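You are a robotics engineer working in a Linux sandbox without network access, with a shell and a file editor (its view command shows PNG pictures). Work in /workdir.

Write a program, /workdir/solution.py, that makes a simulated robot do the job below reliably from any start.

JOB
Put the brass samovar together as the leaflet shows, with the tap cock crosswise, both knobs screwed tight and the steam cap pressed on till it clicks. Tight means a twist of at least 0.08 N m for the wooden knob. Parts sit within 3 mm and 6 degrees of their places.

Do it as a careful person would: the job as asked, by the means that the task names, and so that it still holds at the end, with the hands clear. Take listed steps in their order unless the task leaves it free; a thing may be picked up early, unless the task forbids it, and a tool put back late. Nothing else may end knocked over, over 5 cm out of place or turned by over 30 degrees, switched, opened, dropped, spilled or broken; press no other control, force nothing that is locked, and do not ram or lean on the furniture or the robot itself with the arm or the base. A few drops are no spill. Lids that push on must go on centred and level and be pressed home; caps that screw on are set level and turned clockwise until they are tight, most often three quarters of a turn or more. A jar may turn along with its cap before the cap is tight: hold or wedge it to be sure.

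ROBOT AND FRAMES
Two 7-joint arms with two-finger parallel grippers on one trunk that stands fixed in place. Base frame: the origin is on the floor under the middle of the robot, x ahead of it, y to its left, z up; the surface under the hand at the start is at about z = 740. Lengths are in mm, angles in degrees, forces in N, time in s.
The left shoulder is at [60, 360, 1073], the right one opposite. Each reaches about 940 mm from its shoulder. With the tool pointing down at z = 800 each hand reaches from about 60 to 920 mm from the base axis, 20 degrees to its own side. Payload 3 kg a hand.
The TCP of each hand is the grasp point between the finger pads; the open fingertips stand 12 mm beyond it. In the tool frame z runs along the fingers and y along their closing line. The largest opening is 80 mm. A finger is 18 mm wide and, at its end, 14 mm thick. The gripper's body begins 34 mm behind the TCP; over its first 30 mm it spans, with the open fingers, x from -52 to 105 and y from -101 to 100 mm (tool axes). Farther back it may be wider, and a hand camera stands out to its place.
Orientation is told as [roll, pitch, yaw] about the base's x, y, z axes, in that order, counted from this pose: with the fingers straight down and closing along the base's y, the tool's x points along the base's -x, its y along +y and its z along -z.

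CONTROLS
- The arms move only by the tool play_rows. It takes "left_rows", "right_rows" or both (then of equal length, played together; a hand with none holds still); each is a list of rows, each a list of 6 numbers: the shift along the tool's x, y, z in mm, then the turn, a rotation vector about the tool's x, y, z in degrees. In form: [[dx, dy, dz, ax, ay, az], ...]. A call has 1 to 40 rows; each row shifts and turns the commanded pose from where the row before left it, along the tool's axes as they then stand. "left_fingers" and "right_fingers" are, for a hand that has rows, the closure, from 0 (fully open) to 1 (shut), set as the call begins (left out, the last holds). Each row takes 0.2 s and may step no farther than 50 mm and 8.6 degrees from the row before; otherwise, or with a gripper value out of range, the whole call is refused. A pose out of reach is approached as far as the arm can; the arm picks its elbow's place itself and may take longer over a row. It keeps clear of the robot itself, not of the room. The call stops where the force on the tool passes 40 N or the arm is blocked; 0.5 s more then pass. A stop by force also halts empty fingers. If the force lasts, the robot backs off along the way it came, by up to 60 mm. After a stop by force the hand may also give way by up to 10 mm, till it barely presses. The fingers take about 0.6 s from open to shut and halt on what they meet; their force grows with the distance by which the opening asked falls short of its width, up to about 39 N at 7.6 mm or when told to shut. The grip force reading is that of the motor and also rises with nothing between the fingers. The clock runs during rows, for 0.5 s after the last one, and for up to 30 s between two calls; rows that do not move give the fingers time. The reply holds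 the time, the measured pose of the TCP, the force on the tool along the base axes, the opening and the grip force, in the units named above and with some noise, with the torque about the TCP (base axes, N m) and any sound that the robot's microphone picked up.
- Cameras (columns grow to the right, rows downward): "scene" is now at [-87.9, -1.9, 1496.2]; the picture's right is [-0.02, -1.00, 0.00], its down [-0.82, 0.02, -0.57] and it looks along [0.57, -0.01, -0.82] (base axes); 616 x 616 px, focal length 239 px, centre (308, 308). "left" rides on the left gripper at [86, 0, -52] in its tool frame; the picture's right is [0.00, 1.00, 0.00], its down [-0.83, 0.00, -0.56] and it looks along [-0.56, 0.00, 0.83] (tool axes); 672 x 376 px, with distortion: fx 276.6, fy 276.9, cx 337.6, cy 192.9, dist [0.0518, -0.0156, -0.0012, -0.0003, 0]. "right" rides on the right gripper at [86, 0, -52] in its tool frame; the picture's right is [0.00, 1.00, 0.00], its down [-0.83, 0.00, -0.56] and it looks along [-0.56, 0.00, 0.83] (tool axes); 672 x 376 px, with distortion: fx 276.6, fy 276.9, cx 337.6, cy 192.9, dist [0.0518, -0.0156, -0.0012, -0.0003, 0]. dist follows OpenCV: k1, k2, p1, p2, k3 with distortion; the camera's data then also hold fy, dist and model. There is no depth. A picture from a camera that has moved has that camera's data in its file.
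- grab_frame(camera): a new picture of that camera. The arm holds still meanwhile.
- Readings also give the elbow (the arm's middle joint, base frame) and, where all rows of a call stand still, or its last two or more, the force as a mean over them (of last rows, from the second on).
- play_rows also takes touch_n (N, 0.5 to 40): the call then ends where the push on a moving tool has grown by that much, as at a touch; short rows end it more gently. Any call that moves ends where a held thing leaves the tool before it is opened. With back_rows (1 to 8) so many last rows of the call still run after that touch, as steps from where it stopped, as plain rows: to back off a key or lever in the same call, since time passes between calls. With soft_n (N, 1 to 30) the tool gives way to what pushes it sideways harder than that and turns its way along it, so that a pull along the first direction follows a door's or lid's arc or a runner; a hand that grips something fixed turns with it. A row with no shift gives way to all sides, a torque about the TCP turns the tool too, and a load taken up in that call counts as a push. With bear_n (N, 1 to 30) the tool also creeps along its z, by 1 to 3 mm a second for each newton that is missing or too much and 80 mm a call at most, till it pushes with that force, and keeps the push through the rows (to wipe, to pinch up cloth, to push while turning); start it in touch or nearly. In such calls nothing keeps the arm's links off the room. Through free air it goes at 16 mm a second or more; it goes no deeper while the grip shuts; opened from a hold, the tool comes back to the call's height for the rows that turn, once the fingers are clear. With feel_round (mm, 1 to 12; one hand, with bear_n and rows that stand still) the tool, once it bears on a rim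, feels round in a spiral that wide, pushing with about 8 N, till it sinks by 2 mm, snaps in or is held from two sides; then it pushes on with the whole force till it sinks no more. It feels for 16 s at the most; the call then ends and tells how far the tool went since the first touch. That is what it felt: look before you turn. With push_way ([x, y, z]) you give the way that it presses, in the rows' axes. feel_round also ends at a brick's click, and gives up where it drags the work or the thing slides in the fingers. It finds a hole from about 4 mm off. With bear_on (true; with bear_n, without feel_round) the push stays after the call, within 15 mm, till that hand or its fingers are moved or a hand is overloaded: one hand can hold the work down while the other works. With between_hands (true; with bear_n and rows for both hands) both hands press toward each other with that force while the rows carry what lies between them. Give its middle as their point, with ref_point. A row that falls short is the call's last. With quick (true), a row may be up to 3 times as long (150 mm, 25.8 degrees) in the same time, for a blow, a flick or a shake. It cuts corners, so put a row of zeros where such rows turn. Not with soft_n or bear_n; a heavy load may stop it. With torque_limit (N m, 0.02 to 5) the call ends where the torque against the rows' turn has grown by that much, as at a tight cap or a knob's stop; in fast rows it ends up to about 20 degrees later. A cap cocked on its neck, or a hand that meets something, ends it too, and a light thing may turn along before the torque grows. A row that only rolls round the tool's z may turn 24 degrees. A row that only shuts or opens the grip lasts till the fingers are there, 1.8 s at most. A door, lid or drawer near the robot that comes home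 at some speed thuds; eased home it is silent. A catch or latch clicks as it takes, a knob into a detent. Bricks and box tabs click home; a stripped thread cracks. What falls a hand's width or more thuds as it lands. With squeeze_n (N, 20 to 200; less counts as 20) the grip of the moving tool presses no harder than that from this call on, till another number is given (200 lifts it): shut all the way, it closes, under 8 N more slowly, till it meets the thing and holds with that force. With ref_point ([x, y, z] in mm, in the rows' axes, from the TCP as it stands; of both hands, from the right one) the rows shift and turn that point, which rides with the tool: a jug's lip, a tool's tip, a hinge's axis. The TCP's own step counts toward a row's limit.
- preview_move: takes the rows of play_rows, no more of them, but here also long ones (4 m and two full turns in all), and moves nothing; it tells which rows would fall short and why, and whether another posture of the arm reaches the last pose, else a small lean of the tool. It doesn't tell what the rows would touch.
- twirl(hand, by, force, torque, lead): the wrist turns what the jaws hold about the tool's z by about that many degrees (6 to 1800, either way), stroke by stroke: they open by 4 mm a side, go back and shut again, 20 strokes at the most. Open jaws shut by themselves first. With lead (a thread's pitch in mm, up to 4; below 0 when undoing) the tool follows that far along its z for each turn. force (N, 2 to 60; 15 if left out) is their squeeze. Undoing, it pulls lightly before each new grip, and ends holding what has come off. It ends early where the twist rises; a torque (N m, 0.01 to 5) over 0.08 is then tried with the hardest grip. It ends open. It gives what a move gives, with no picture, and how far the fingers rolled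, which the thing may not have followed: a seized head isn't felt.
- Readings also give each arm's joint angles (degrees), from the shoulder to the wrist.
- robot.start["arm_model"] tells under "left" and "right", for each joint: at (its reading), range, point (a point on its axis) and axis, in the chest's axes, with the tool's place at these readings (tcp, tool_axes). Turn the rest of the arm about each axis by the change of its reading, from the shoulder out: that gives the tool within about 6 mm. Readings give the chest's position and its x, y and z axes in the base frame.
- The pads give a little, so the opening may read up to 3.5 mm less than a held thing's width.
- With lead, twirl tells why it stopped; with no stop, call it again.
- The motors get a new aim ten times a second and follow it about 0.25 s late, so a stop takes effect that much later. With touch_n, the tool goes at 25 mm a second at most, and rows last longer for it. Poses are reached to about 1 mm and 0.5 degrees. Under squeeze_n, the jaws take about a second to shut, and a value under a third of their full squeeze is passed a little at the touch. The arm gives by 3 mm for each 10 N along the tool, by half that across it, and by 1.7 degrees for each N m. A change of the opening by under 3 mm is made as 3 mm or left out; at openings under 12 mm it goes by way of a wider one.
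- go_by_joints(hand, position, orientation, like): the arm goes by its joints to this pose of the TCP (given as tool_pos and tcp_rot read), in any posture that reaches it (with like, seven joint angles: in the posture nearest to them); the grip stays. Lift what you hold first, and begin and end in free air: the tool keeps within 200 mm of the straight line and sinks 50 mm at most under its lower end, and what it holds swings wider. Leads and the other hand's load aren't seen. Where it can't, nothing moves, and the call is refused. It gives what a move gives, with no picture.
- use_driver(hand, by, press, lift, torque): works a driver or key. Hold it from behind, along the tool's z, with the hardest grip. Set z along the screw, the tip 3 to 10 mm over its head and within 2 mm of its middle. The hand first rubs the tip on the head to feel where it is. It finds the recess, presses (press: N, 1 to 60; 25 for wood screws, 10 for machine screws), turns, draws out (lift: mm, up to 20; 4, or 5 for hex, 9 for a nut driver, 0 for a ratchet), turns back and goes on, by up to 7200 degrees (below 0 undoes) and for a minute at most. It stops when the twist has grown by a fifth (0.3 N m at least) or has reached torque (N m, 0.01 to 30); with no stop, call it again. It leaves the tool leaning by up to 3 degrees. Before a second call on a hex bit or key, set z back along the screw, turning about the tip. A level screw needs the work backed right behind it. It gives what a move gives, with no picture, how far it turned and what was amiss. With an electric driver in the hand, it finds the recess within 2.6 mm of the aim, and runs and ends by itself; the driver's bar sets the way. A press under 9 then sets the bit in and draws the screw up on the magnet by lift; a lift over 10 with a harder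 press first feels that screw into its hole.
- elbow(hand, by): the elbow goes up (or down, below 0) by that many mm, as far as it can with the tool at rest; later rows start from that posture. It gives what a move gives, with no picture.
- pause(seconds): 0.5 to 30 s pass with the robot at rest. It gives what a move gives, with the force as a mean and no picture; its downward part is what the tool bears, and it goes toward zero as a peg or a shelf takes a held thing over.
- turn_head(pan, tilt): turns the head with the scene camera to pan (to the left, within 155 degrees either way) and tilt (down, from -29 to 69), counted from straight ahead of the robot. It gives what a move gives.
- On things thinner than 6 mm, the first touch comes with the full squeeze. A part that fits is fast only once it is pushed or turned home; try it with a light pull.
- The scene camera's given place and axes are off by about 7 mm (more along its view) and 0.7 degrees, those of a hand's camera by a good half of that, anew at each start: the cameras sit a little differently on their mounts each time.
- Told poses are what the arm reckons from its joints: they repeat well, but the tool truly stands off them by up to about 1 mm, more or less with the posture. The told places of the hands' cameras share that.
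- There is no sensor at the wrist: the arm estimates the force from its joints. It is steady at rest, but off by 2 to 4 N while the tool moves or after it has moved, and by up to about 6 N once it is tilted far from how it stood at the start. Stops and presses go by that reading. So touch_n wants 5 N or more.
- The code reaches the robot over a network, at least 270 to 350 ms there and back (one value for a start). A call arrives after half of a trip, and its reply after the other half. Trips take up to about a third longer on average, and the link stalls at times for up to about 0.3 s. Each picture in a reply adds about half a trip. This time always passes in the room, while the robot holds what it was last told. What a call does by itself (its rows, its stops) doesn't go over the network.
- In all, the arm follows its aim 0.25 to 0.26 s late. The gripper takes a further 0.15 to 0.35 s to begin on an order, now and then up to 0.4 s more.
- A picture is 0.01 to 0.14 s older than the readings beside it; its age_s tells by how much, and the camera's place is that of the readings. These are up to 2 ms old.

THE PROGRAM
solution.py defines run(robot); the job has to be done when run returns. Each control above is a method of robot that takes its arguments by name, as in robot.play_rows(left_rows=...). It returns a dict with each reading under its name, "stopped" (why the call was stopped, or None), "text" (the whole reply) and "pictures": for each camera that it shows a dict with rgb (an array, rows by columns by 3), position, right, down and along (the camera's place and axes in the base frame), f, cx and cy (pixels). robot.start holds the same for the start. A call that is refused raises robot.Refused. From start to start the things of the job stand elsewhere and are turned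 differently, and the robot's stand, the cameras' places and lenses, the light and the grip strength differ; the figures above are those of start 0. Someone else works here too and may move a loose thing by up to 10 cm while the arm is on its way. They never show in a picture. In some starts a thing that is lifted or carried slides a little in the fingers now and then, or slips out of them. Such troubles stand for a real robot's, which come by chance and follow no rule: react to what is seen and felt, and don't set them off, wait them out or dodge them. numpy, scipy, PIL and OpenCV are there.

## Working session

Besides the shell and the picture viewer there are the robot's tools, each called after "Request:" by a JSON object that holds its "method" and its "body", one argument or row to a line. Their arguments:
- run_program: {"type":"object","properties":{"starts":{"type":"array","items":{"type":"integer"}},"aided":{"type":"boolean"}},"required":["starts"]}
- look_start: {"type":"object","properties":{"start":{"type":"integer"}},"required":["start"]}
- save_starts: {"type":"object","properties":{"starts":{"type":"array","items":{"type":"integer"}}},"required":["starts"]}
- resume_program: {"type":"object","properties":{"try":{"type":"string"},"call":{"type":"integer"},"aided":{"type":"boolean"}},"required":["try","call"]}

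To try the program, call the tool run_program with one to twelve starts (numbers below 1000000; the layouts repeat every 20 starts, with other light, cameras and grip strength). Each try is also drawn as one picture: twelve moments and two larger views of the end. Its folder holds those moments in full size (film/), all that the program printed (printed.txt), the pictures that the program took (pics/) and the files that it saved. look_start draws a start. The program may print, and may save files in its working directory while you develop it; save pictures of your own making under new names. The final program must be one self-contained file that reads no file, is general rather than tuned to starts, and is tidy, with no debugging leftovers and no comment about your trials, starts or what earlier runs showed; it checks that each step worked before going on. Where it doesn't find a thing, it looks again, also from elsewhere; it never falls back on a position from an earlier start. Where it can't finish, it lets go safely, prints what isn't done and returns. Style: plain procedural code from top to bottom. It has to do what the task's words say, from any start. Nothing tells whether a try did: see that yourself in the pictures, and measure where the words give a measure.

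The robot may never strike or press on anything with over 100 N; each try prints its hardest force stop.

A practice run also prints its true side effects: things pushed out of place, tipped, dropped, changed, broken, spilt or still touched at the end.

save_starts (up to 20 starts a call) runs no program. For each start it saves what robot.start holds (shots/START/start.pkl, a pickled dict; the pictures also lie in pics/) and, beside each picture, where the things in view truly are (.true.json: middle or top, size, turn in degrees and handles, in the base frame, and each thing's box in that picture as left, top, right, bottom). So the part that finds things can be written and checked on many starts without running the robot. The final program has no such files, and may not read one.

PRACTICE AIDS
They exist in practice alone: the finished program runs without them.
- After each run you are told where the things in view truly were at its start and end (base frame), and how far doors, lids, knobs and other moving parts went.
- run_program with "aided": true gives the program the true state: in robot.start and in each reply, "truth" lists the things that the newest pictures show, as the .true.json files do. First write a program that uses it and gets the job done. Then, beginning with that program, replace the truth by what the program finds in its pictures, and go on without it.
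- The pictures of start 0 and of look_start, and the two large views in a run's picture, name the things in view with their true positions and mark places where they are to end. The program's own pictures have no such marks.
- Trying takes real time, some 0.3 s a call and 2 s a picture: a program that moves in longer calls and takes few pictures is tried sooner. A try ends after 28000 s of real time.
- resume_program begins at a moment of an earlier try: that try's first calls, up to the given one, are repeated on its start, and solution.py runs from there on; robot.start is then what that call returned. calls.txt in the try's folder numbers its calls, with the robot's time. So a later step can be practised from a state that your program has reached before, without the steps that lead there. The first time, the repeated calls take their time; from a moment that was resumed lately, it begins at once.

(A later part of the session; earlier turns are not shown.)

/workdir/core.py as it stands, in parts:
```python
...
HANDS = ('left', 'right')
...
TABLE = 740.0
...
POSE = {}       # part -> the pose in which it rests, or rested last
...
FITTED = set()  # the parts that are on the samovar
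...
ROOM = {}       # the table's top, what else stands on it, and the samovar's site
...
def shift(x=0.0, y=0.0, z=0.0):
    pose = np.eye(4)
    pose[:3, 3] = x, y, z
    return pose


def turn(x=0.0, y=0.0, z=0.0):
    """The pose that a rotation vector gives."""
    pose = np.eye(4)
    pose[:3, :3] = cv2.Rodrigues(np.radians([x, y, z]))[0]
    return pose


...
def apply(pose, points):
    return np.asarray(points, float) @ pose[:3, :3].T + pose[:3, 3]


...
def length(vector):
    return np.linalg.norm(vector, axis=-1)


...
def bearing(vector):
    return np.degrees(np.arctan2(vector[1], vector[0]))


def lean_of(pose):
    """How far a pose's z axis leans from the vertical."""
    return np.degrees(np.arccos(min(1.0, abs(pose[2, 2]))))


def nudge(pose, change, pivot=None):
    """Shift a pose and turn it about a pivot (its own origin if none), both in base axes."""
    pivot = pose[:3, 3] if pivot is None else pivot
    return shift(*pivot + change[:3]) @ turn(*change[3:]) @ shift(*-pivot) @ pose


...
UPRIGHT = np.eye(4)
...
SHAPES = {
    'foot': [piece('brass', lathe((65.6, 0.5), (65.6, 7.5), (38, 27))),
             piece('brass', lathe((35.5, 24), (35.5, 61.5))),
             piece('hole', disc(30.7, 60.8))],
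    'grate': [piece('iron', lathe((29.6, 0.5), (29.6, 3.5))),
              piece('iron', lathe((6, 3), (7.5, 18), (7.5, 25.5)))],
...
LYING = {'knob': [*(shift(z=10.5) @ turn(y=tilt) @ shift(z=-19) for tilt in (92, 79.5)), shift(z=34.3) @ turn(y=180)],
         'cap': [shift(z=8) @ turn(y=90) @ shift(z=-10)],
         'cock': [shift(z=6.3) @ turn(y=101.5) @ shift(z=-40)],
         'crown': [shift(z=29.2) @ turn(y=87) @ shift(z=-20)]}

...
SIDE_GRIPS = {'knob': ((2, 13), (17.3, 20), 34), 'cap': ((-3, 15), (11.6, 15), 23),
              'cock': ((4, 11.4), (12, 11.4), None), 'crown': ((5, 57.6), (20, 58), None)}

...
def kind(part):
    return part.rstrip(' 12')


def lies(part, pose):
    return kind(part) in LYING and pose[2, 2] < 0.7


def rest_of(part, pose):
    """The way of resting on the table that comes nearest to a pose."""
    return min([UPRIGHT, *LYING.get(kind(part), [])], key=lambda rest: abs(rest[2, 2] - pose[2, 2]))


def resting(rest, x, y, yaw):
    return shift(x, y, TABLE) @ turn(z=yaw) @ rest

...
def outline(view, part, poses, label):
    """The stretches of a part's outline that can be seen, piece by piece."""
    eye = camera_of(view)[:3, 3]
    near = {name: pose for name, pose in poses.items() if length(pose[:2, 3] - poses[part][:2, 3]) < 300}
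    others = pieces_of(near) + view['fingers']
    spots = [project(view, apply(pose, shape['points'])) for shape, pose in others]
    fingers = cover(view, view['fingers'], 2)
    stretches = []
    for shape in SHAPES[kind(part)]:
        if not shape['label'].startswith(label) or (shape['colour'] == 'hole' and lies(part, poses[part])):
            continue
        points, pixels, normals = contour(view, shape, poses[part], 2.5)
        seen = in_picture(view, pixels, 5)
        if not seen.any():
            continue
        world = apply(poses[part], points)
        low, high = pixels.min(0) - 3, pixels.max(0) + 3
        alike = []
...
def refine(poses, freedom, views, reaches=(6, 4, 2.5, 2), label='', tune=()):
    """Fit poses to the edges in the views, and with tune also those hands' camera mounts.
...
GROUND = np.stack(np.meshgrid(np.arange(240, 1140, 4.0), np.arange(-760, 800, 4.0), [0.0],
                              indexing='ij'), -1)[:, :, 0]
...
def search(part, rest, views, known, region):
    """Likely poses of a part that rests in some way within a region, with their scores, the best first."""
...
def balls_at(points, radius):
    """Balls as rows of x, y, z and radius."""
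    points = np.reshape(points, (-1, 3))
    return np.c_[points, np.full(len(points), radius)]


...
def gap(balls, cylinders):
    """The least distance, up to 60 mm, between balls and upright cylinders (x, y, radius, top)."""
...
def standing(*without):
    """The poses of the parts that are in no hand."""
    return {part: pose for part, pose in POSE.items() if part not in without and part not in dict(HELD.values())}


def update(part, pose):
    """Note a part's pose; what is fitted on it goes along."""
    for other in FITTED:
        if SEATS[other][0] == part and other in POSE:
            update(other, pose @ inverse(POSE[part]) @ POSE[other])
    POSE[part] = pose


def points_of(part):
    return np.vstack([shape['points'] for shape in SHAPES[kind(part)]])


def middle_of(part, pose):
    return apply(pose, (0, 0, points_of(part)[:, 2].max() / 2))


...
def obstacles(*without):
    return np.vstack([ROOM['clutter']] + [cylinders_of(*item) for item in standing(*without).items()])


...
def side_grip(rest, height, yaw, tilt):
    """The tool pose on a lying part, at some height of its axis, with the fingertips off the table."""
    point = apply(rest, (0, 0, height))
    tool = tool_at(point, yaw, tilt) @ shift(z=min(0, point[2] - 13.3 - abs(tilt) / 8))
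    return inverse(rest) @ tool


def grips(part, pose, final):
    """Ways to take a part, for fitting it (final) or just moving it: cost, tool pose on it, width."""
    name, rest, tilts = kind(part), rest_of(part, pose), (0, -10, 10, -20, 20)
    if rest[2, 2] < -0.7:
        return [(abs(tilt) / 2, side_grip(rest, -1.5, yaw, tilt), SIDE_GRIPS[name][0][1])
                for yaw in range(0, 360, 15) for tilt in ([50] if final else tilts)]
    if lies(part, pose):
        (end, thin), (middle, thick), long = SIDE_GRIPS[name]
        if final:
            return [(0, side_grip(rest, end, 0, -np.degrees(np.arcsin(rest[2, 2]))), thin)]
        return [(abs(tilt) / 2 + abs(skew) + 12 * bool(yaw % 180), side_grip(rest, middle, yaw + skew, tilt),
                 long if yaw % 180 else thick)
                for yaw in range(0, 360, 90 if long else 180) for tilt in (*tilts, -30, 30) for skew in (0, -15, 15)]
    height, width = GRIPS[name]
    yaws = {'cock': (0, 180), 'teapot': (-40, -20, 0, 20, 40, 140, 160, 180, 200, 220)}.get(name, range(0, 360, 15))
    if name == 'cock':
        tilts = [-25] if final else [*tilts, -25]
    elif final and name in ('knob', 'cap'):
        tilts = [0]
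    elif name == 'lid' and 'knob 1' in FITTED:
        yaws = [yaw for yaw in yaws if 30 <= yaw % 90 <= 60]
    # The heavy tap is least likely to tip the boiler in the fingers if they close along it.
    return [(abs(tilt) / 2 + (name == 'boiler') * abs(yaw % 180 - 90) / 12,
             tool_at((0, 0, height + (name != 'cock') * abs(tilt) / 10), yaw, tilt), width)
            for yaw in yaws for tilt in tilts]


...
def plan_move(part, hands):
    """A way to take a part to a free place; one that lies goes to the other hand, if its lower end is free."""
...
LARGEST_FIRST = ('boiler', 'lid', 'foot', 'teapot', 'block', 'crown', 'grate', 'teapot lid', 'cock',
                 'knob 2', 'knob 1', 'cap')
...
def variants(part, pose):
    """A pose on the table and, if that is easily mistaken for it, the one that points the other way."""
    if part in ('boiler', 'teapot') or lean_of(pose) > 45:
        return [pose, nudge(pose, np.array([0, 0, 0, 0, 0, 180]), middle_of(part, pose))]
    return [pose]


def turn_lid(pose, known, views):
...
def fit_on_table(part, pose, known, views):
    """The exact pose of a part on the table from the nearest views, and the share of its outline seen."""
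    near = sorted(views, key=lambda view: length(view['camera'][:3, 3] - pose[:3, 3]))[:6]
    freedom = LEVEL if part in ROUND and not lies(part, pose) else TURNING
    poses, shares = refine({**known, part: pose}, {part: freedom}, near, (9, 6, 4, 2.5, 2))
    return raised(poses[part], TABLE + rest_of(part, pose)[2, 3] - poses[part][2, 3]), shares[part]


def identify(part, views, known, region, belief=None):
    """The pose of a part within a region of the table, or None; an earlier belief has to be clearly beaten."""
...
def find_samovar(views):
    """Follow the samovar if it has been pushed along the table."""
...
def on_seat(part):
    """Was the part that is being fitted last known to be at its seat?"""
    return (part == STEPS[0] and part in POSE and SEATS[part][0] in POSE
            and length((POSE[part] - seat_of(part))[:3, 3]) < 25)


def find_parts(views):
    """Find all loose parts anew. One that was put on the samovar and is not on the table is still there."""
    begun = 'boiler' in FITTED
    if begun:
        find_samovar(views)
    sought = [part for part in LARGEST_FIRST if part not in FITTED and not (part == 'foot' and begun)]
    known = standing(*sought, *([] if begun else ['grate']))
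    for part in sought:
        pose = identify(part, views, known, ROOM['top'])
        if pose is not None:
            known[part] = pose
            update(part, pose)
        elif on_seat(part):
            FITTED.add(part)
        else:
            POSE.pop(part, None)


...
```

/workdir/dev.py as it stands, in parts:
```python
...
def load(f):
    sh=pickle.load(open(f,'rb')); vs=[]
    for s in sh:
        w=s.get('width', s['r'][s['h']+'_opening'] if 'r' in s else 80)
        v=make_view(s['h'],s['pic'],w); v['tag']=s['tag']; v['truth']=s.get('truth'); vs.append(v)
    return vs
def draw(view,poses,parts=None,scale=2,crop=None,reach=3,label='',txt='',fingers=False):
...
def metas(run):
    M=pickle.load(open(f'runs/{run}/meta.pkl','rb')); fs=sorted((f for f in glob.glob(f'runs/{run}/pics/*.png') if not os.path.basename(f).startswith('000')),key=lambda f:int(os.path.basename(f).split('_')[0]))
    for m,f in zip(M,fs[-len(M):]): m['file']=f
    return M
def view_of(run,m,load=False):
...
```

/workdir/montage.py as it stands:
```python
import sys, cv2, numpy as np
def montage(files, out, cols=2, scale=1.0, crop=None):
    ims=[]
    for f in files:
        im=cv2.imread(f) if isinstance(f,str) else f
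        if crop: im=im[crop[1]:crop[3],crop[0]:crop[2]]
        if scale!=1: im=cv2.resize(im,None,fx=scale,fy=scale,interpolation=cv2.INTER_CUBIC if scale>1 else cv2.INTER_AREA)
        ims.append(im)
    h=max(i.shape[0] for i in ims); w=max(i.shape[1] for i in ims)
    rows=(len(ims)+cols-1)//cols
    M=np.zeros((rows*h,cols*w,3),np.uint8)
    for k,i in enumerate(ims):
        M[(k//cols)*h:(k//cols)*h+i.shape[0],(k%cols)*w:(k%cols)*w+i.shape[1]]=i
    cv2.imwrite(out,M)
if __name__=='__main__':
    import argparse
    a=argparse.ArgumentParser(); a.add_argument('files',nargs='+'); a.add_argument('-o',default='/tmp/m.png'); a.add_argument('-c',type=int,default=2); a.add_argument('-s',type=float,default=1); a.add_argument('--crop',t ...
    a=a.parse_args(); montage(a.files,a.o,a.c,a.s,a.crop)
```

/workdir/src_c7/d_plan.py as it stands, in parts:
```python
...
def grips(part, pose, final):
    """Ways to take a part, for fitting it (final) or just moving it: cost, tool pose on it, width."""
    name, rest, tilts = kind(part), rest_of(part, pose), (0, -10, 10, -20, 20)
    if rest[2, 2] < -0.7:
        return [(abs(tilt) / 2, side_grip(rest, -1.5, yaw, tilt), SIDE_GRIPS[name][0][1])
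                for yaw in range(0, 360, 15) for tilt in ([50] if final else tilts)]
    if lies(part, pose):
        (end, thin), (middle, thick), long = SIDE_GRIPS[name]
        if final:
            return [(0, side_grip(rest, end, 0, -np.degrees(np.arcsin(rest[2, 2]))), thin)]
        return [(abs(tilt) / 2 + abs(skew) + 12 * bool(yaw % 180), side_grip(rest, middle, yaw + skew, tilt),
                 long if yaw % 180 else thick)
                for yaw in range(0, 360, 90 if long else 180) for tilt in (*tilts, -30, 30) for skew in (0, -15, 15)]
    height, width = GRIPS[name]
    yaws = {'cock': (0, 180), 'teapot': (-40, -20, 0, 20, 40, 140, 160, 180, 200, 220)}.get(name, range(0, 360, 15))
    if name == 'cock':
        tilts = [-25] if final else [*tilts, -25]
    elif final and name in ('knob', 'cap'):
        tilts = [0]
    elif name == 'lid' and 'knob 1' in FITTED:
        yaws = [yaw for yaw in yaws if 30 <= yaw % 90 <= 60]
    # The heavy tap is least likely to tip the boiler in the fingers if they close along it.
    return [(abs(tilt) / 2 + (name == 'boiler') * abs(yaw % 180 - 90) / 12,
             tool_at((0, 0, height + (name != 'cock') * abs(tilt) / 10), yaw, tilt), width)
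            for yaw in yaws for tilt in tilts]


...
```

View /tmp/m.png

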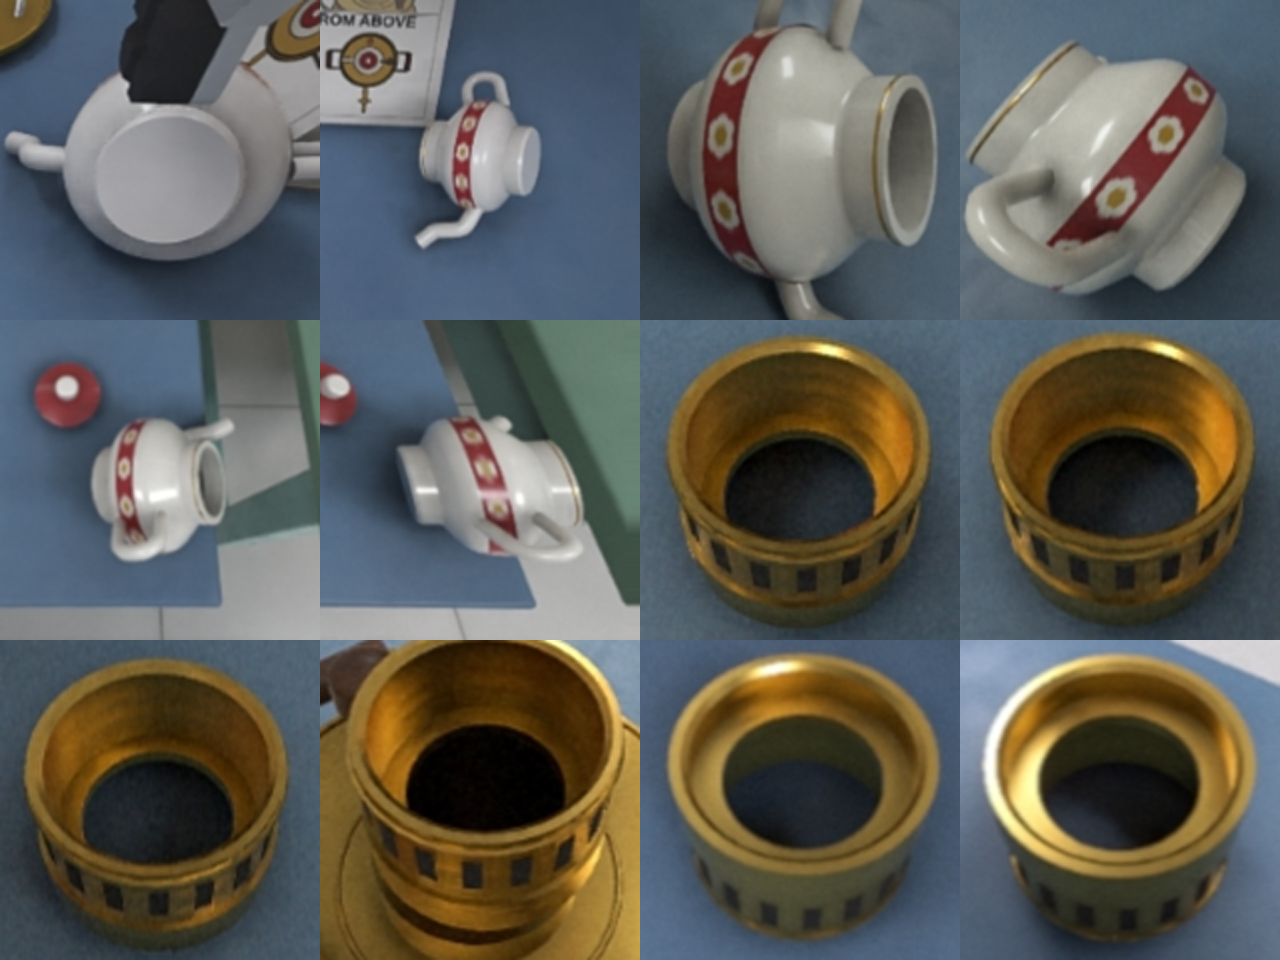

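```bash
cd /workdir; cat t11.py t16.py; cat build.py; python3 - <<'E'
import re
def sub(f,a,b):
    s=open(f).read(); assert s.count(a)==1,(f,a,s.count(a)); open(f,'w').write(s.replace(a,b))
sub('src/b_parts.py',"""         'crown': [shift(z=29.2) @ turn(y=87) @ shift(z=-20)]}""",
"""         'crown': [shift(z=29.2) @ turn(y=87) @ shift(z=-20), shift(z=39.8) @ turn(y=180)],
         'teapot': [shift(z=height) @ turn(y=tilt) @ turn(z=spin) @ shift(z=-35)
                    for tilt, height in ((57, 38.5), (118, 38.5)) for spin in (0, 180)]}""")
sub('src/b_parts.py',"""'crown': ((5, 57.6), (20, 58), None)}""","""'crown': ((5, 57.6), (20, 58), None),
              'teapot': ((-1.5, 47.6), (None, None), None)}""")
sub('src/b_parts.py',"key=lambda rest: abs(rest[2, 2] - pose[2, 2]))","key=lambda rest: length((rest - pose)[2, :3]))")
sub('src/b_vision.py',"(shape['colour'] == 'hole' and lies(part, poses[part]))","(shape['colour'] == 'hole' and lean_of(poses[part]) > 45)")
sub('src/d_plan.py',"""        if final:
            return [(0, side_grip(rest, end""","""        if final or middle is None:
            return [(0, side_grip(rest, end""")
E
python3 build.py tail.py; cat > t19.py <<'E'
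from dev import *
import core
def test(run,ii,part,tname):
    M=metas(run); vs=[view_of(run,M[i]) for i in ii]
    t=[t for i in ii for t in M[i]['truth'] if t['name']==tname]; c=np.array(t[0]['centre']) if t else POSE[part][:3,3]
    known={k:v for k,v in POSE.items() if k!=part and length((v[:3,3]-c)[:2])>70}
    region=length((GROUND-c)[...,:2])<140
    print(run,ii,part,'true',c,t and t[0]['tilt'])
    for rest in [UPRIGHT,*LYING[part]]:
        t0=time.time()
        for sc,pose in search(part,rest,vs,known,region)[:2]:
            for v in variants(part,pose):
                p,sh=fit_on_table(part,v,known,vs)
                print('   rest',rest[2,:3],f'score {sc:.2f} share {sh:.2f}',middle_of(part,p),f'{bearing(p[:3,2]):.0f}',f'{time.time()-t0:.1f}s')
if __name__=='__main__':
    test('022_start141',[31,32],'teapot','small teapot'); test('022_start127',[32,33],'teapot','small teapot'); test('022_start133',list(range(39,47)),'teapot','small teapot')
    test('022_start141',[29,30],'teapot','small teapot')
    test('021_start146',[164,165],'crown','samovar crown');test('021_start146',list(range(154,162)),'crown','samovar crown'); test('022_start141',[17,18],'crown','samovar crown')
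E
python3 t19.py
```

```text
# offline check of the first survey
from dev import *
import core
for s in range(int(sys.argv[1]),int(sys.argv[2])):
    vs=load(f'runs/012_start{s}/shots.pkl'); MOUNT.clear(); POSE.clear(); FITTED.clear(); sv=vs[:8]
    G=truths(v['truth'] for v in vs); t=time.time()
    ROOM['top']=table_top(sv); ROOM['clutter']=np.zeros((0,4))
    for part in ('boiler','lid','foot'):
        POSE.update({part: pose for _, pose in search(part, UPRIGHT, sv, standing(), ROOM['top'])[:1]})
    calibrate(sv)
    sh={}
    _f=core.fit_on_table
    def f(part,*a):
        r=_f(part,*a); sh[part]=max(sh.get(part,0),r[1]); return r
    core.fit_on_table=f
    find_parts(sv); core.fit_on_table=_f
    out=[]
    for p in LARGEST_FIRST:
        if p not in POSE: out.append(f'{p} MISSING {sh.get(p,0):.2f}'); continue
        if p=='block': continue
        g=G[p] if kind(p)!='knob' else min((G['knob 1'],G['knob 2']),key=lambda g:length(g[:3,3]-POSE[p][:3,3]))
        d=diff(kind(p),POSE[p],g)
        if p=='lid': d[3]=0
        bad=length(d[:2])>7 or abs(d[3])>12 or abs(POSE[p][2,2]-g[2,2])>0.5
        if bad or sh[p]<(0.65 if kind(p) in LYING else 0.5): out.append(f'{p} {sh[p]:.2f}'+(f' BAD {d.round()} {POSE[p][2,2]:.1f}' if bad else ''))
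    print(s,f'{time.time()-t:.0f}s','|'.join(out),flush=True)
# resurveys offline
from dev import *
import core
run=sys.argv[1]
M=metas(run); R,_=pickle.load(open(f'runs/{run}/room.pkl','rb')); ROOM.update(R)
groups=[]
for i,m in enumerate(M):
    if m['tag']=='take_stock:':
        if groups and groups[-1][-1]==i-1: groups[-1].append(i)
        else: groups.append([i])
print([(g[0],len(g)) for g in groups])
for g in groups[1:3]:
  for n in sorted({8,min(24,len(g))}):
    vs=[view_of(run,M[i]) for i in g[:n]]; view_of(run,M[g[0]]); HELD.clear(); t=time.time()
    for p in list(POSE):
        if p in FITTED and SEATS[p][0]=='lid': del POSE[p]
    G=truths(v['truth'] for v in vs)
    if 'boiler' in FITTED:
        b=POSE['boiler'].copy(); update('foot',shift(60,-50)@POSE['foot'])
    sh={}; _f=core.fit_on_table
    def f(part,*a):
        r=_f(part,*a); sh[part]=max(sh.get(part,0),r[1]); return r
    core.fit_on_table=f; find_parts(vs); core.fit_on_table=_f
    print(g[0],n,f'{time.time()-t:.0f}s',sorted(FITTED),'boiler err',(POSE['boiler']-b)[:3,3] if 'boiler' in FITTED else '', 'missing',missing())
    print('   ',' | '.join(f'{p} {sh[p]:.2f} {middle_of(p,POSE[p])[:2].round()} z{POSE[p][2,2]:.1f}' for p in sh if p in POSE))
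    print('   T',[(t['name'],np.round(t['centre']).tolist(),round(t['tilt'])) for t in {t['name']+str(round(t['centre'][1]/20)):t for v in vs for t in v['truth']}.values() if 'knob' in t['name'] or 'cock' in t['name']])
import sys,glob
src=''.join(open(f).read() for f in sorted(glob.glob('/workdir/src/[a-f]_*.py')))
src=src.rstrip('\n')+'\n'
open('/workdir/core.py','w').write(src)
if len(sys.argv)>1:
    tail=''.join(open(f).read() for f in sys.argv[1:] if f!='final')
    open('/workdir/solution.py','w').write(src+('\n\n'+tail if tail else ''))
022_start141 [31, 32] teapot true [ 735. -265.  777.] 118
   rest [0. 0. 1.] score 0.39 share 0.36 [ 736.9  -267.42  775.9 ] 0 0.5s
   rest [0. 0. 1.] score 0.39 share 0.34 [ 736.83 -267.51  775.9 ] 0 0.6s
   rest [-0.84  0.    0.54] score 0.37 share 0.43 [ 736.21 -269.99  778.99] -92 0.4s
   rest [-0.84  0.    0.54] score 0.37 share 0.13 [ 736.8  -269.18  778.99] 82 0.5s
   rest [-0.84  0.    0.54] score 0.11 share 0.14 [ 791.46 -248.99  778.99] -115 0.6s
   rest [-0.84  0.    0.54] score 0.11 share 0.12 [ 794.55 -244.98  778.99] 57 0.7s
   rest [0.84 0.   0.54] score 0.32 share 0.37 [ 740.33 -264.74  778.99] -176 0.5s
   rest [0.84 0.   0.54] score 0.32 share 0.16 [ 736.41 -267.44  778.99] -0 0.6s
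   rest [0.84 0.   0.54] score 0.12 share 0.14 [ 870.9  -234.83  778.99] 137 0.7s
   rest [0.84 0.   0.54] score 0.12 share 0.11 [ 872.24 -230.78  778.99] -37 0.8s
   rest [-0.88  0.   -0.47] score 0.41 share 0.45 [ 734.88 -267.86  778.08] 99 0.4s
   rest [-0.88  0.   -0.47] score 0.41 share 0.10 [ 735.2  -266.14  778.08] -76 0.5s
   rest [ 0.88  0.   -0.47] score 0.40 share 0.47 [ 737.46 -267.25  778.08] 86 0.3s
   rest [ 0.88  0.   -0.47] score 0.40 share 0.14 [ 737.02 -266.71  778.08] -98 0.4s
022_start127 [32, 33] teapot true [ 410. -408.  777.] 57
   rest [0. 0. 1.] score 0.21 share 0.10 [ 411.5  -411.77  775.9 ] 0 1.7s
   rest [0. 0. 1.] score 0.21 share 0.10 [ 411.61 -411.47  775.9 ] 0 1.8s
   rest [0. 0. 1.] score 0.12 share 0.06 [ 356.21 -517.76  775.9 ] 0 2.0s
   rest [0. 0. 1.] score 0.12 share 0.08 [ 354.2  -514.47  775.9 ] 0 2.1s
   rest [-0.84  0.    0.54] score 0.30 share 0.28 [ 410.25 -411.13  778.99] 145 0.7s
   rest [-0.84  0.    0.54] score 0.30 share 0.15 [ 409.55 -410.91  778.99] -39 0.9s
   rest [-0.84  0.    0.54] score 0.08 share 0.02 [ 367.85 -535.74  778.99] -1 1.0s
   rest [-0.84  0.    0.54] score 0.08 share 0.01 [ 370.44 -541.31  778.99] -178 1.1s
   rest [0.84 0.   0.54] score 0.30 share 0.29 [ 410.35 -411.05  778.99] 144 0.7s
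   rest [0.84 0.   0.54] score 0.30 share 0.17 [ 410.3  -410.14  778.99] -38 0.9s
   rest [0.84 0.   0.54] score 0.10 share 0.03 [ 375.51 -517.07  778.99] 160 1.0s
   rest [0.84 0.   0.54] score 0.10 share 0.04 [ 376.89 -513.97  778.99] -19 1.1s
   rest [-0.88  0.   -0.47] score 0.22 share 0.21 [ 410.01 -411.72  778.08] -37 0.8s
   rest [-0.88  0.   -0.47] score 0.22 share 0.14 [ 409.64 -412.73  778.08] 139 0.9s
   rest [-0.88  0.   -0.47] score 0.11 share 0.04 [ 377.71 -523.04  778.08] 2 1.0s
   rest [-0.88  0.   -0.47] score 0.11 share 0.01 [ 373.84 -527.12  778.08] -178 1.1s
   rest [ 0.88  0.   -0.47] score 0.24 share 0.18 [ 409.07 -412.99  778.08] -41 0.7s
   rest [ 0.88  0.   -0.47] score 0.24 share 0.10 [ 407.63 -414.55  778.08] 141 0.9s
   rest [ 0.88  0.   -0.47] score 0.14 share 0.04 [ 361.98 -537.71  778.08] 160 1.0s
   rest [ 0.88  0.   -0.47] score 0.14 share 0.03 [ 359.34 -536.36  778.08] -18 1.1s
022_start133 [39, 40, 41, 42, 43, 44, 45, 46] teapot true [ 404. -468.  777.] 57
   rest [0. 0. 1.] score 0.22 share 0.10 [ 328.27 -353.13  775.9 ] 0 2.4s
   rest [0. 0. 1.] score 0.22 share 0.11 [ 325.36 -356.46  775.9 ] 0 2.7s
   rest [0. 0. 1.] score 0.17 share 0.11 [ 297.96 -524.7   775.9 ] 0 2.9s
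   rest [0. 0. 1.] score 0.17 share 0.10 [ 300.28 -521.47  775.9 ] 0 3.1s
   rest [-0.84  0.    0.54] score 0.23 share 0.18 [ 402.18 -463.65  778.99] -5 1.4s
   rest [-0.84  0.    0.54] score 0.23 share 0.21 [ 400.7  -462.58  778.99] 175 1.7s
   rest [-0.84  0.    0.54] score 0.20 share 0.18 [ 294.08 -424.85  778.99] 140 1.8s
   rest [-0.84  0.    0.54] score 0.20 share 0.11 [ 297.02 -422.66  778.99] -39 2.0s
   rest [0.84 0.   0.54] score 0.23 share 0.20 [ 402.55 -463.19  778.99] -4 1.4s
   rest [0.84 0.   0.54] score 0.23 share 0.21 [ 399.27 -463.31  778.99] 173 1.7s
   rest [0.84 0.   0.54] score 0.17 share 0.14 [ 291.43 -468.26  778.99] 140 1.9s
   rest [0.84 0.   0.54] score 0.17 share 0.12 [ 297.   -469.76  778.99] -43 2.1s
   rest [-0.88  0.   -0.47] score 0.21 share 0.16 [ 399.83 -462.74  778.08] 177 1.4s
   rest [-0.88  0.   -0.47] score 0.21 share 0.20 [ 402.33 -464.2   778.08] -5 1.6s
   rest [-0.88  0.   -0.47] score 0.17 share 0.15 [ 304.19 -468.79  778.08] 82 1.8s
   rest [-0.88  0.   -0.47] score 0.17 share 0.04 [ 305.96 -468.97  778.08] -97 2.0s
   rest [ 0.88  0.   -0.47] score 0.20 share 0.20 [ 402.91 -463.79  778.08] -5 1.1s
   rest [ 0.88  0.   -0.47] score 0.20 share 0.20 [ 402.09 -463.28  778.08] 176 1.4s
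   rest [ 0.88  0.   -0.47] score 0.15 share 0.15 [ 301.63 -508.61  778.08] 73 1.5s
   rest [ 0.88  0.   -0.47] score 0.15 share 0.11 [ 306.7  -508.84  778.08] -96 1.7s
022_start141 [29, 30] teapot true [ 543. -286.  776.] 0
   rest [0. 0. 1.] score 0.24 share 0.43 [ 543.52 -288.66  775.9 ] 0 0.8s
   rest [0. 0. 1.] score 0.24 share 0.30 [ 542.88 -288.31  775.9 ] 0 1.0s
   rest [-0.84  0.    0.54] score 0.14 share 0.12 [ 545.21 -286.34  778.99] -160 0.5s
   rest [-0.84  0.    0.54] score 0.14 share 0.10 [ 544.4  -286.07  778.99] 23 0.6s
   rest [0.84 0.   0.54] score 0.16 share 0.13 [ 543.52 -288.65  778.99] -177 0.5s
   rest [0.84 0.   0.54] score 0.16 share 0.11 [ 544.28 -287.6   778.99] -1 0.6s
   rest [-0.88  0.   -0.47] score 0.18 share 0.16 [ 546.68 -288.04  778.08] 18 0.5s
   rest [-0.88  0.   -0.47] score 0.18 share 0.10 [ 544.61 -285.65  778.08] -158 0.6s
   rest [ 0.88  0.   -0.47] score 0.20 share 0.22 [ 546.31 -287.88  778.08] 17 0.5s
   rest [ 0.88  0.   -0.47] score 0.20 share 0.12 [ 546.42 -288.38  778.08] -160 0.6s
021_start146 [164, 165] crown true [622. 460. 760.] 180
   rest [0. 0. 1.] score 0.53 share 0.42 [620.58 459.77 759.8 ] 0 0.1s
   rest [-1.    0.    0.05] score 0.26 share 0.27 [623.8  453.9  769.19] 121 0.2s
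   rest [-1.    0.    0.05] score 0.26 share 0.30 [623.71 454.03 769.19] -63 0.2s
   rest [-1.    0.    0.05] score 0.14 share 0.30 [622.43 449.87 769.19] 100 0.2s
   rest [-1.    0.    0.05] score 0.14 share 0.26 [622.99 447.79 769.19] -79 0.2s
   rest [-0.  0. -1.] score 0.19 share 0.70 [620.66 459.8  760.  ] 2 0.2s
   rest [-0.  0. -1.] score 0.16 share 0.70 [620.65 459.78 760.  ] 0 0.2s
021_start146 [154, 155, 156, 157, 158, 159, 160, 161] crown true [622. 460. 760.] 180
   rest [0. 0. 1.] score 0.89 share 0.65 [620.11 458.96 759.8 ] 0 0.2s
   rest [-1.    0.    0.05] score 0.48 share 0.49 [620.1  457.14 769.19] -103 0.3s
   rest [-1.    0.    0.05] score 0.48 share 0.46 [619.34 454.78 769.19] 78 0.3s
   rest [-1.    0.    0.05] score 0.39 share 0.47 [619.14 454.06 769.19] 78 0.4s
   rest [-1.    0.    0.05] score 0.39 share 0.51 [619.81 456.54 769.19] -103 0.5s
   rest [-0.  0. -1.] score 0.81 share 0.80 [620.81 459.46 760.  ] 41 0.3s
   rest [-0.  0. -1.] score 0.40 share 0.79 [620.81 459.5  760.  ] -0 0.4s
022_start141 [17, 18] crown true [ 405. -229.  760.] 0
   rest [0. 0. 1.] score 0.55 share 0.91 [ 405.15 -227.95  759.8 ] 0 0.1s
   rest [-1.    0.    0.05] score 0.21 share 0.32 [ 407.02 -234.64  769.19] -81 0.1s
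   rest [-1.    0.    0.05] score 0.21 share 0.28 [ 408.14 -237.24  769.19] 103 0.2s
   rest [-0.  0. -1.] score 0.39 share 0.44 [ 405.12 -227.98  760.  ] 24 0.1s
```

```bash
cd /workdir; cat > t20.py <<'E'
from dev import *
ims=[]
def test(run,ii,part,tname,rest):
    M=metas(run); vs=[view_of(run,M[i]) for i in ii]
    t=[t for i in ii for t in M[i]['truth'] if t['name']==tname]; c=np.array(t[0]['centre'])
    known={k:v for k,v in POSE.items() if k!=part and length((v[:3,3]-c)[:2])>70}
    region=length((GROUND-c)[...,:2])<60
    fits=[fit_on_table(part,v,known,vs) for r in rest for sc,pose in search(part,r,vs,known,region)[:1] for v in variants(part,pose)]
    p,sh=max(fits,key=lambda f:f[1])
    for v in vs: ims.append(draw(v,{**known,part:p},[part],scale=2.5,crop=640,reach=2,txt=f'{sh:.2f}'))
L=LYING['teapot']
test('022_start141',[29,30],'teapot','small teapot',[UPRIGHT]); test('022_start127',[32,33],'teapot','small teapot',L[:2])
cv2.imwrite('/tmp/m.png',np.vstack([np.hstack(ims[i:i+2]) for i in range(0,len(ims),2)]))
E
python3 t20.py
```

```text
(no output)
```

View /tmp/m.png

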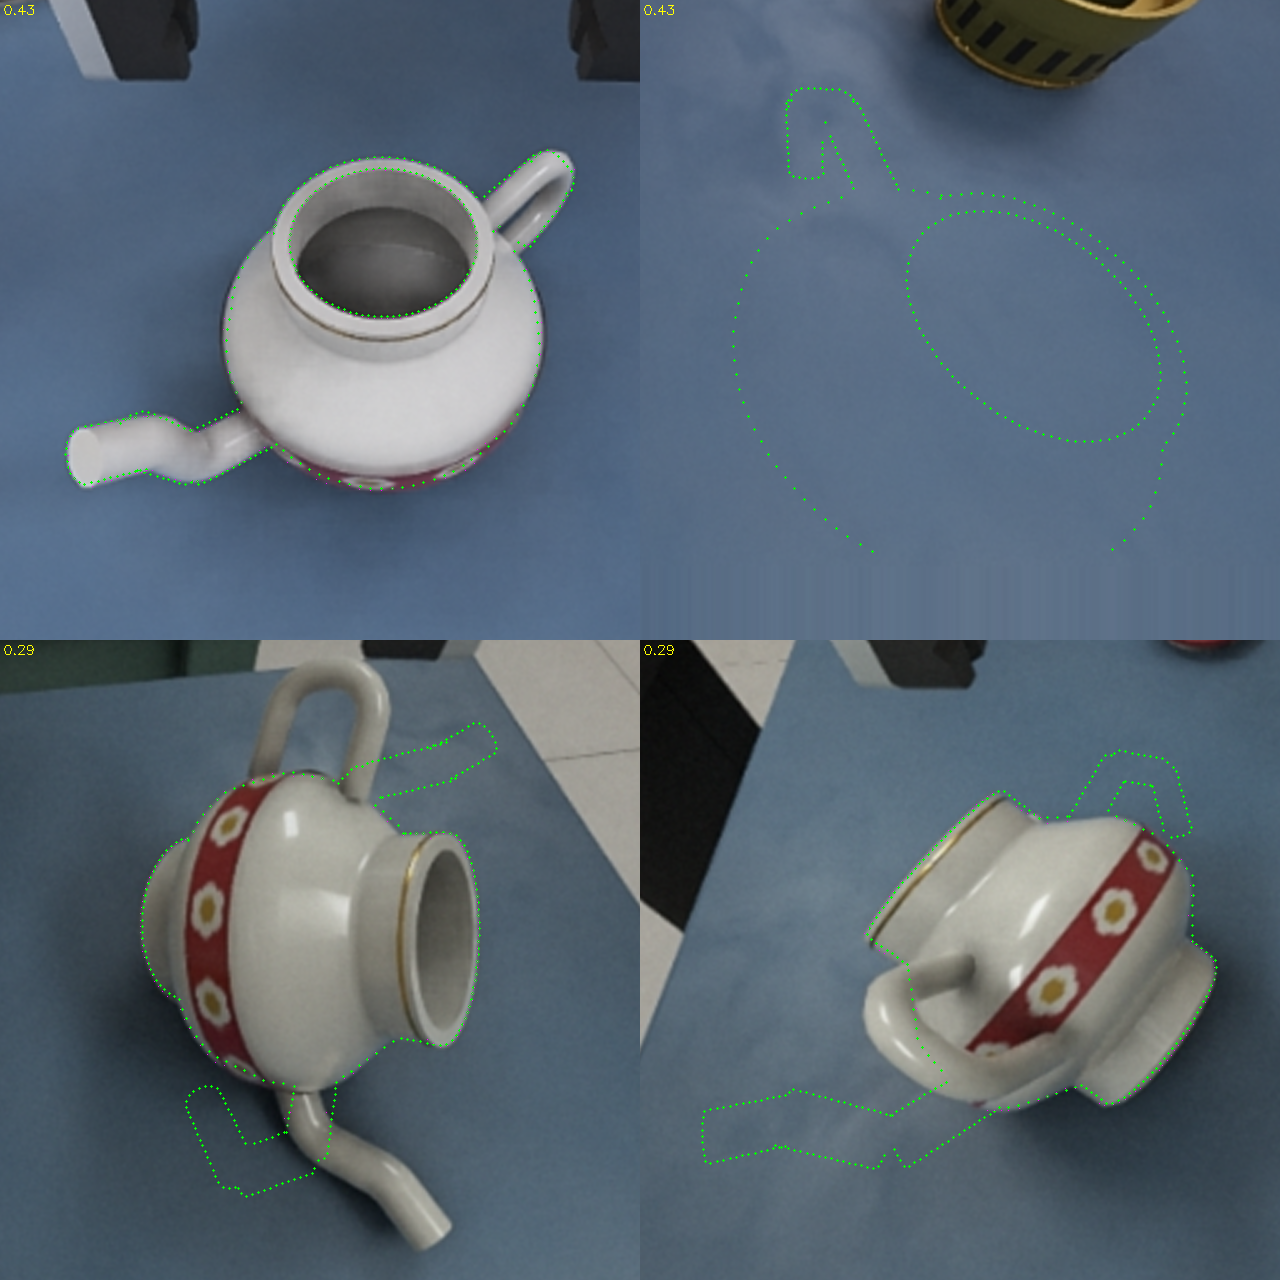

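```bash
cd /workdir; cat > t20.py <<'E'
from dev import *
ims=[]
def test(run,ii,part,tname,tilt,yaws):
    M=metas(run); vs=[view_of(run,M[i]) for i in ii]
    t=[t for i in ii for t in M[i]['truth'] if t['name']==tname]; c=np.array(t[0]['centre'])
    known={k:v for k,v in POSE.items() if k!=part and length((v[:3,3]-c)[:2])>70}
    out=[]
    for yaw in yaws:
      for spin in range(0,360,15):
        pose=resting(shift(z=38.5)@turn(y=tilt)@turn(z=spin)@shift(z=-35),c[0],c[1],yaw)
        p,sh=refine({**known,part:pose},{part:(4,4,2,4,4,6)},vs,(9,6,4,2.5,2)); out.append((sh[part],p[part]))
    out.sort(key=lambda f:-f[0])
    for sh,p in out[:3]:
        pts=apply(p,points_of(part))
        print(run,f'{sh:.2f} tilt {np.degrees(np.arccos(p[2,2])):.1f} spin {np.degrees(np.arctan2(p[2,1],-p[2,0])):.1f} z35 {apply(p,(0,0,35))[2]-TABLE:.1f} low {pts[:,2].min()-TABLE:.1f} yaw {bearing(p[:3,2]):.0f}',[round(apply(p,s['points'])[:,2].min()-TABLE) for s in SHAPES[part]])
    for v in vs[:2]: ims.append(draw(v,{**known,part:out[0][1]},[part],scale=1.7,crop=420,reach=2,txt=f'{out[0][0]:.2f}'))
test('022_start141',[31,42,43],'teapot','small teapot',118,range(0,360,60)); test('022_start127',[32,33],'teapot','small teapot',57,[144]); test('022_start133',[43,46],'teapot','small teapot',57,range(0,360,60))
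cv2.imwrite('/tmp/m.png',np.vstack([np.hstack(ims[i::2]) for i in range(2)]))
E
python3 t20.py
```

```text
022_start141 0.76 tilt 118.0 spin 162.3 z35 37.4 low -1.0 yaw 64 [27, -1, -1, 2, 16, 4, -1, 34, 39, 46]
022_start141 0.76 tilt 118.0 spin 162.3 z35 37.4 low -1.0 yaw 64 [28, -1, -1, 2, 16, 5, -1, 34, 39, 46]
022_start141 0.58 tilt 122.1 spin 167.3 z35 36.8 low -3.0 yaw 65 [29, -1, -3, 0, 20, 8, 3, 30, 33, 40]
022_start127 0.54 tilt 57.8 spin 47.7 z35 38.1 low -1.9 yaw 145 [-1, -2, 30, 41, -2, -1, 4, 65, 79, 65]
022_start127 0.53 tilt 56.9 spin 48.8 z35 37.7 low -2.6 yaw 145 [-1, -2, 30, 41, -3, -2, 4, 66, 79, 65]
022_start127 0.45 tilt 59.7 spin -70.6 z35 36.6 low -16.0 yaw 144 [-1, -3, 28, 38, 61, 81, 96, -1, -14, -16]
022_start133 0.39 tilt 49.4 spin 100.9 z35 43.3 low -3.3 yaw -105 [3, 5, 40, 52, -3, -2, 5, 77, 93, 77]
022_start133 0.36 tilt 49.1 spin -74.0 z35 44.6 low -1.4 yaw -111 [4, 7, 42, 53, 64, 85, 102, 14, 2, -1]
022_start133 0.35 tilt 50.8 spin 129.5 z35 42.6 low 2.2 yaw -106 [2, 4, 38, 50, 4, 5, 14, 71, 83, 68]
```

View /tmp/m.png

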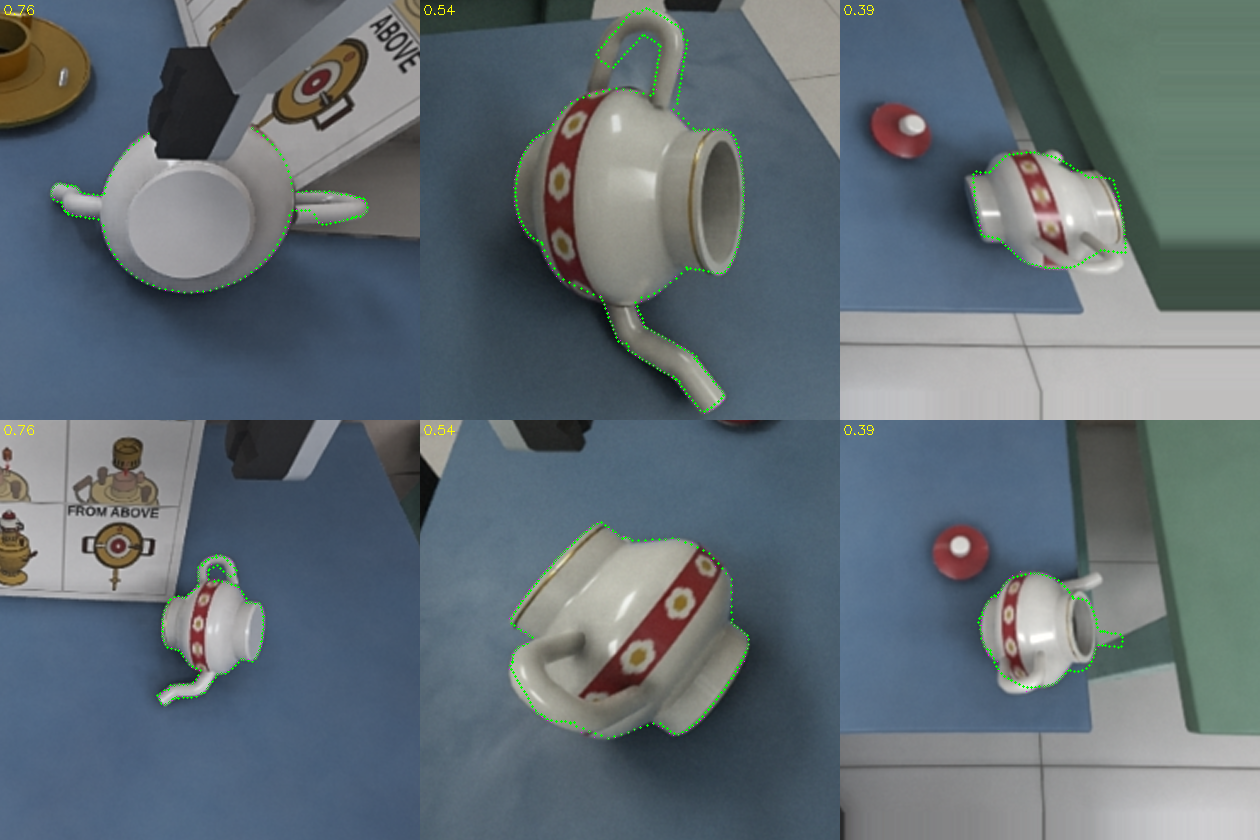

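```bash
cd /workdir; cat > ed.py <<'E'
def sub(f,a,b):
    f='/workdir/'+f; s=open(f).read(); assert s.count(a)==1,(f,a,s.count(a)); open(f,'w').write(s.replace(a,b))
E
python3 - <<'E'
from ed import sub
sub('src/b_parts.py',"""         'teapot': [shift(z=height) @ turn(y=tilt) @ turn(z=spin) @ shift(z=-35)
                    for tilt, height in ((57, 38.5), (118, 38.5)) for spin in (0, 180)]}""",
"""         'teapot': [shift(z=38) @ turn(y=tilt) @ turn(z=roll) @ shift(z=-35)
                    for tilt, roll in ((57, 48), (57, 132), (118, 18), (118, 162))]}""")
sub('src/e_look.py',"""    if part in ('boiler', 'teapot') or lean_of(pose) > 45:
        return [pose, nudge(pose, np.array([0, 0, 0, 0, 0, 180]), middle_of(part, pose))]
""","""    if part in ('boiler', 'teapot') or lean_of(pose) > 45:
        return [pose, nudge(pose, np.array([0, 0, 0, 0, 0, 180]), middle_of(part, pose))]
    if part == 'crown':
        return [pose, nudge(pose, np.array([0, 0, 0, 180, 0, 0]), middle_of(part, pose))]
""")
sub('src/e_look.py',"""    begun = 'boiler' in FITTED
    if begun:
        find_samovar(views)
    sought = [part for part in LARGEST_FIRST if part not in FITTED and not (part == 'foot' and begun)]
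    known = standing(*sought, *([] if begun else ['grate']))
    for part in sought:
        pose = identify(part, views, known, ROOM['top'])
        if pose is not None:
            known[part] = pose
            update(part, pose)
        elif on_seat(part):
            FITTED.add(part)
        else:
            POSE.pop(part, None)
""","""    if 'boiler' in FITTED:
        find_samovar(views)
    known = {part: POSE[part] for part in POSE if part in FITTED and 'boiler' in FITTED}
    for part in LARGEST_FIRST:
        if part == 'foot' and 'boiler' in FITTED:
            known[part] = POSE[part]
        elif part not in FITTED:
            pose = identify(part, views, known, ROOM['top'])
            if pose is not None:
                update(part, pose)
            elif on_seat(part):
                FITTED.add(part)
            else:
                POSE.pop(part, None)
                continue
            known[part] = POSE[part]
""")
E
python3 build.py tail.py; cat > t21.py <<'E'
from dev import *
import core
R,P=pickle.load(open('runs/021_start141/room.pkl','rb')); ROOM.update(R)
rng=np.random.default_rng(0)
for part in ('knob 2','cap','cock','crown'):
  res=[]
  for r in (85,105,125,150,180,210):
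    ok=0;n=0
    for k in range(14):
        POSE.clear(); POSE.update({p:P[p] for p in ('foot','boiler','lid','block') if p in P}); FITTED.clear(); FITTED.update(['boiler','lid'])
        a=rng.uniform(0,6.28); c=P['foot'][:2,3]+(r+(20 if part in('crown','cock') else 0))*np.array([np.cos(a),np.sin(a)])
        if gap(balls_at([*c,750],15),obstacles('foot','boiler','lid'))<10: continue
        POSE[part]=resting(LYING[kind(part)][0],*c,rng.uniform(0,360)); n+=1
        ok+=bool(plan_move(part,HANDS))
    res.append(f'{r}:{ok}/{n}')
  print(part,*res,flush=True)
E
time python3 t21.py
```

```text
knob 2 85:0/14 105:0/14 125:0/14 150:2/10 180:9/9 210:12/12
cap 85:0/14 105:0/14 125:2/13 150:9/13 180:5/9 210:11/11
cock 85:1/14 105:1/13 125:2/13 150:6/9 180:12/13 210:9/9
crown 85:0/14 105:0/12 125:2/13 150:10/12 180:12/14 210:13/13
real	1m30.428s
user	1m25.927s
sys	0m3.941s
```

```bash
cd /workdir; python3 - <<'E'
from ed import sub
sub('src/d_plan.py',"for tilt in (*tilts, -30, 30) for skew in (0, -15, 15)]","for skew in (0, -15, 15)\n                for tilt in (*tilts, -30, 30, -45, 45)]")
E
python3 build.py tail.py; sed -i 's/(85,105,125,150,180,210)/(105,125,150,180)/' t21.py; time python3 t21.py
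```

```text
knob 2 105:0/14 125:4/14 150:10/13 180:5/7
cap 105:0/14 125:5/13 150:5/12 180:10/11
cock 105:0/14 125:3/13 150:3/10 180:10/10
crown 105:1/14 125:2/11 150:8/13 180:8/10
real	0m58.736s
user	0m56.175s
sys	0m2.609s
```

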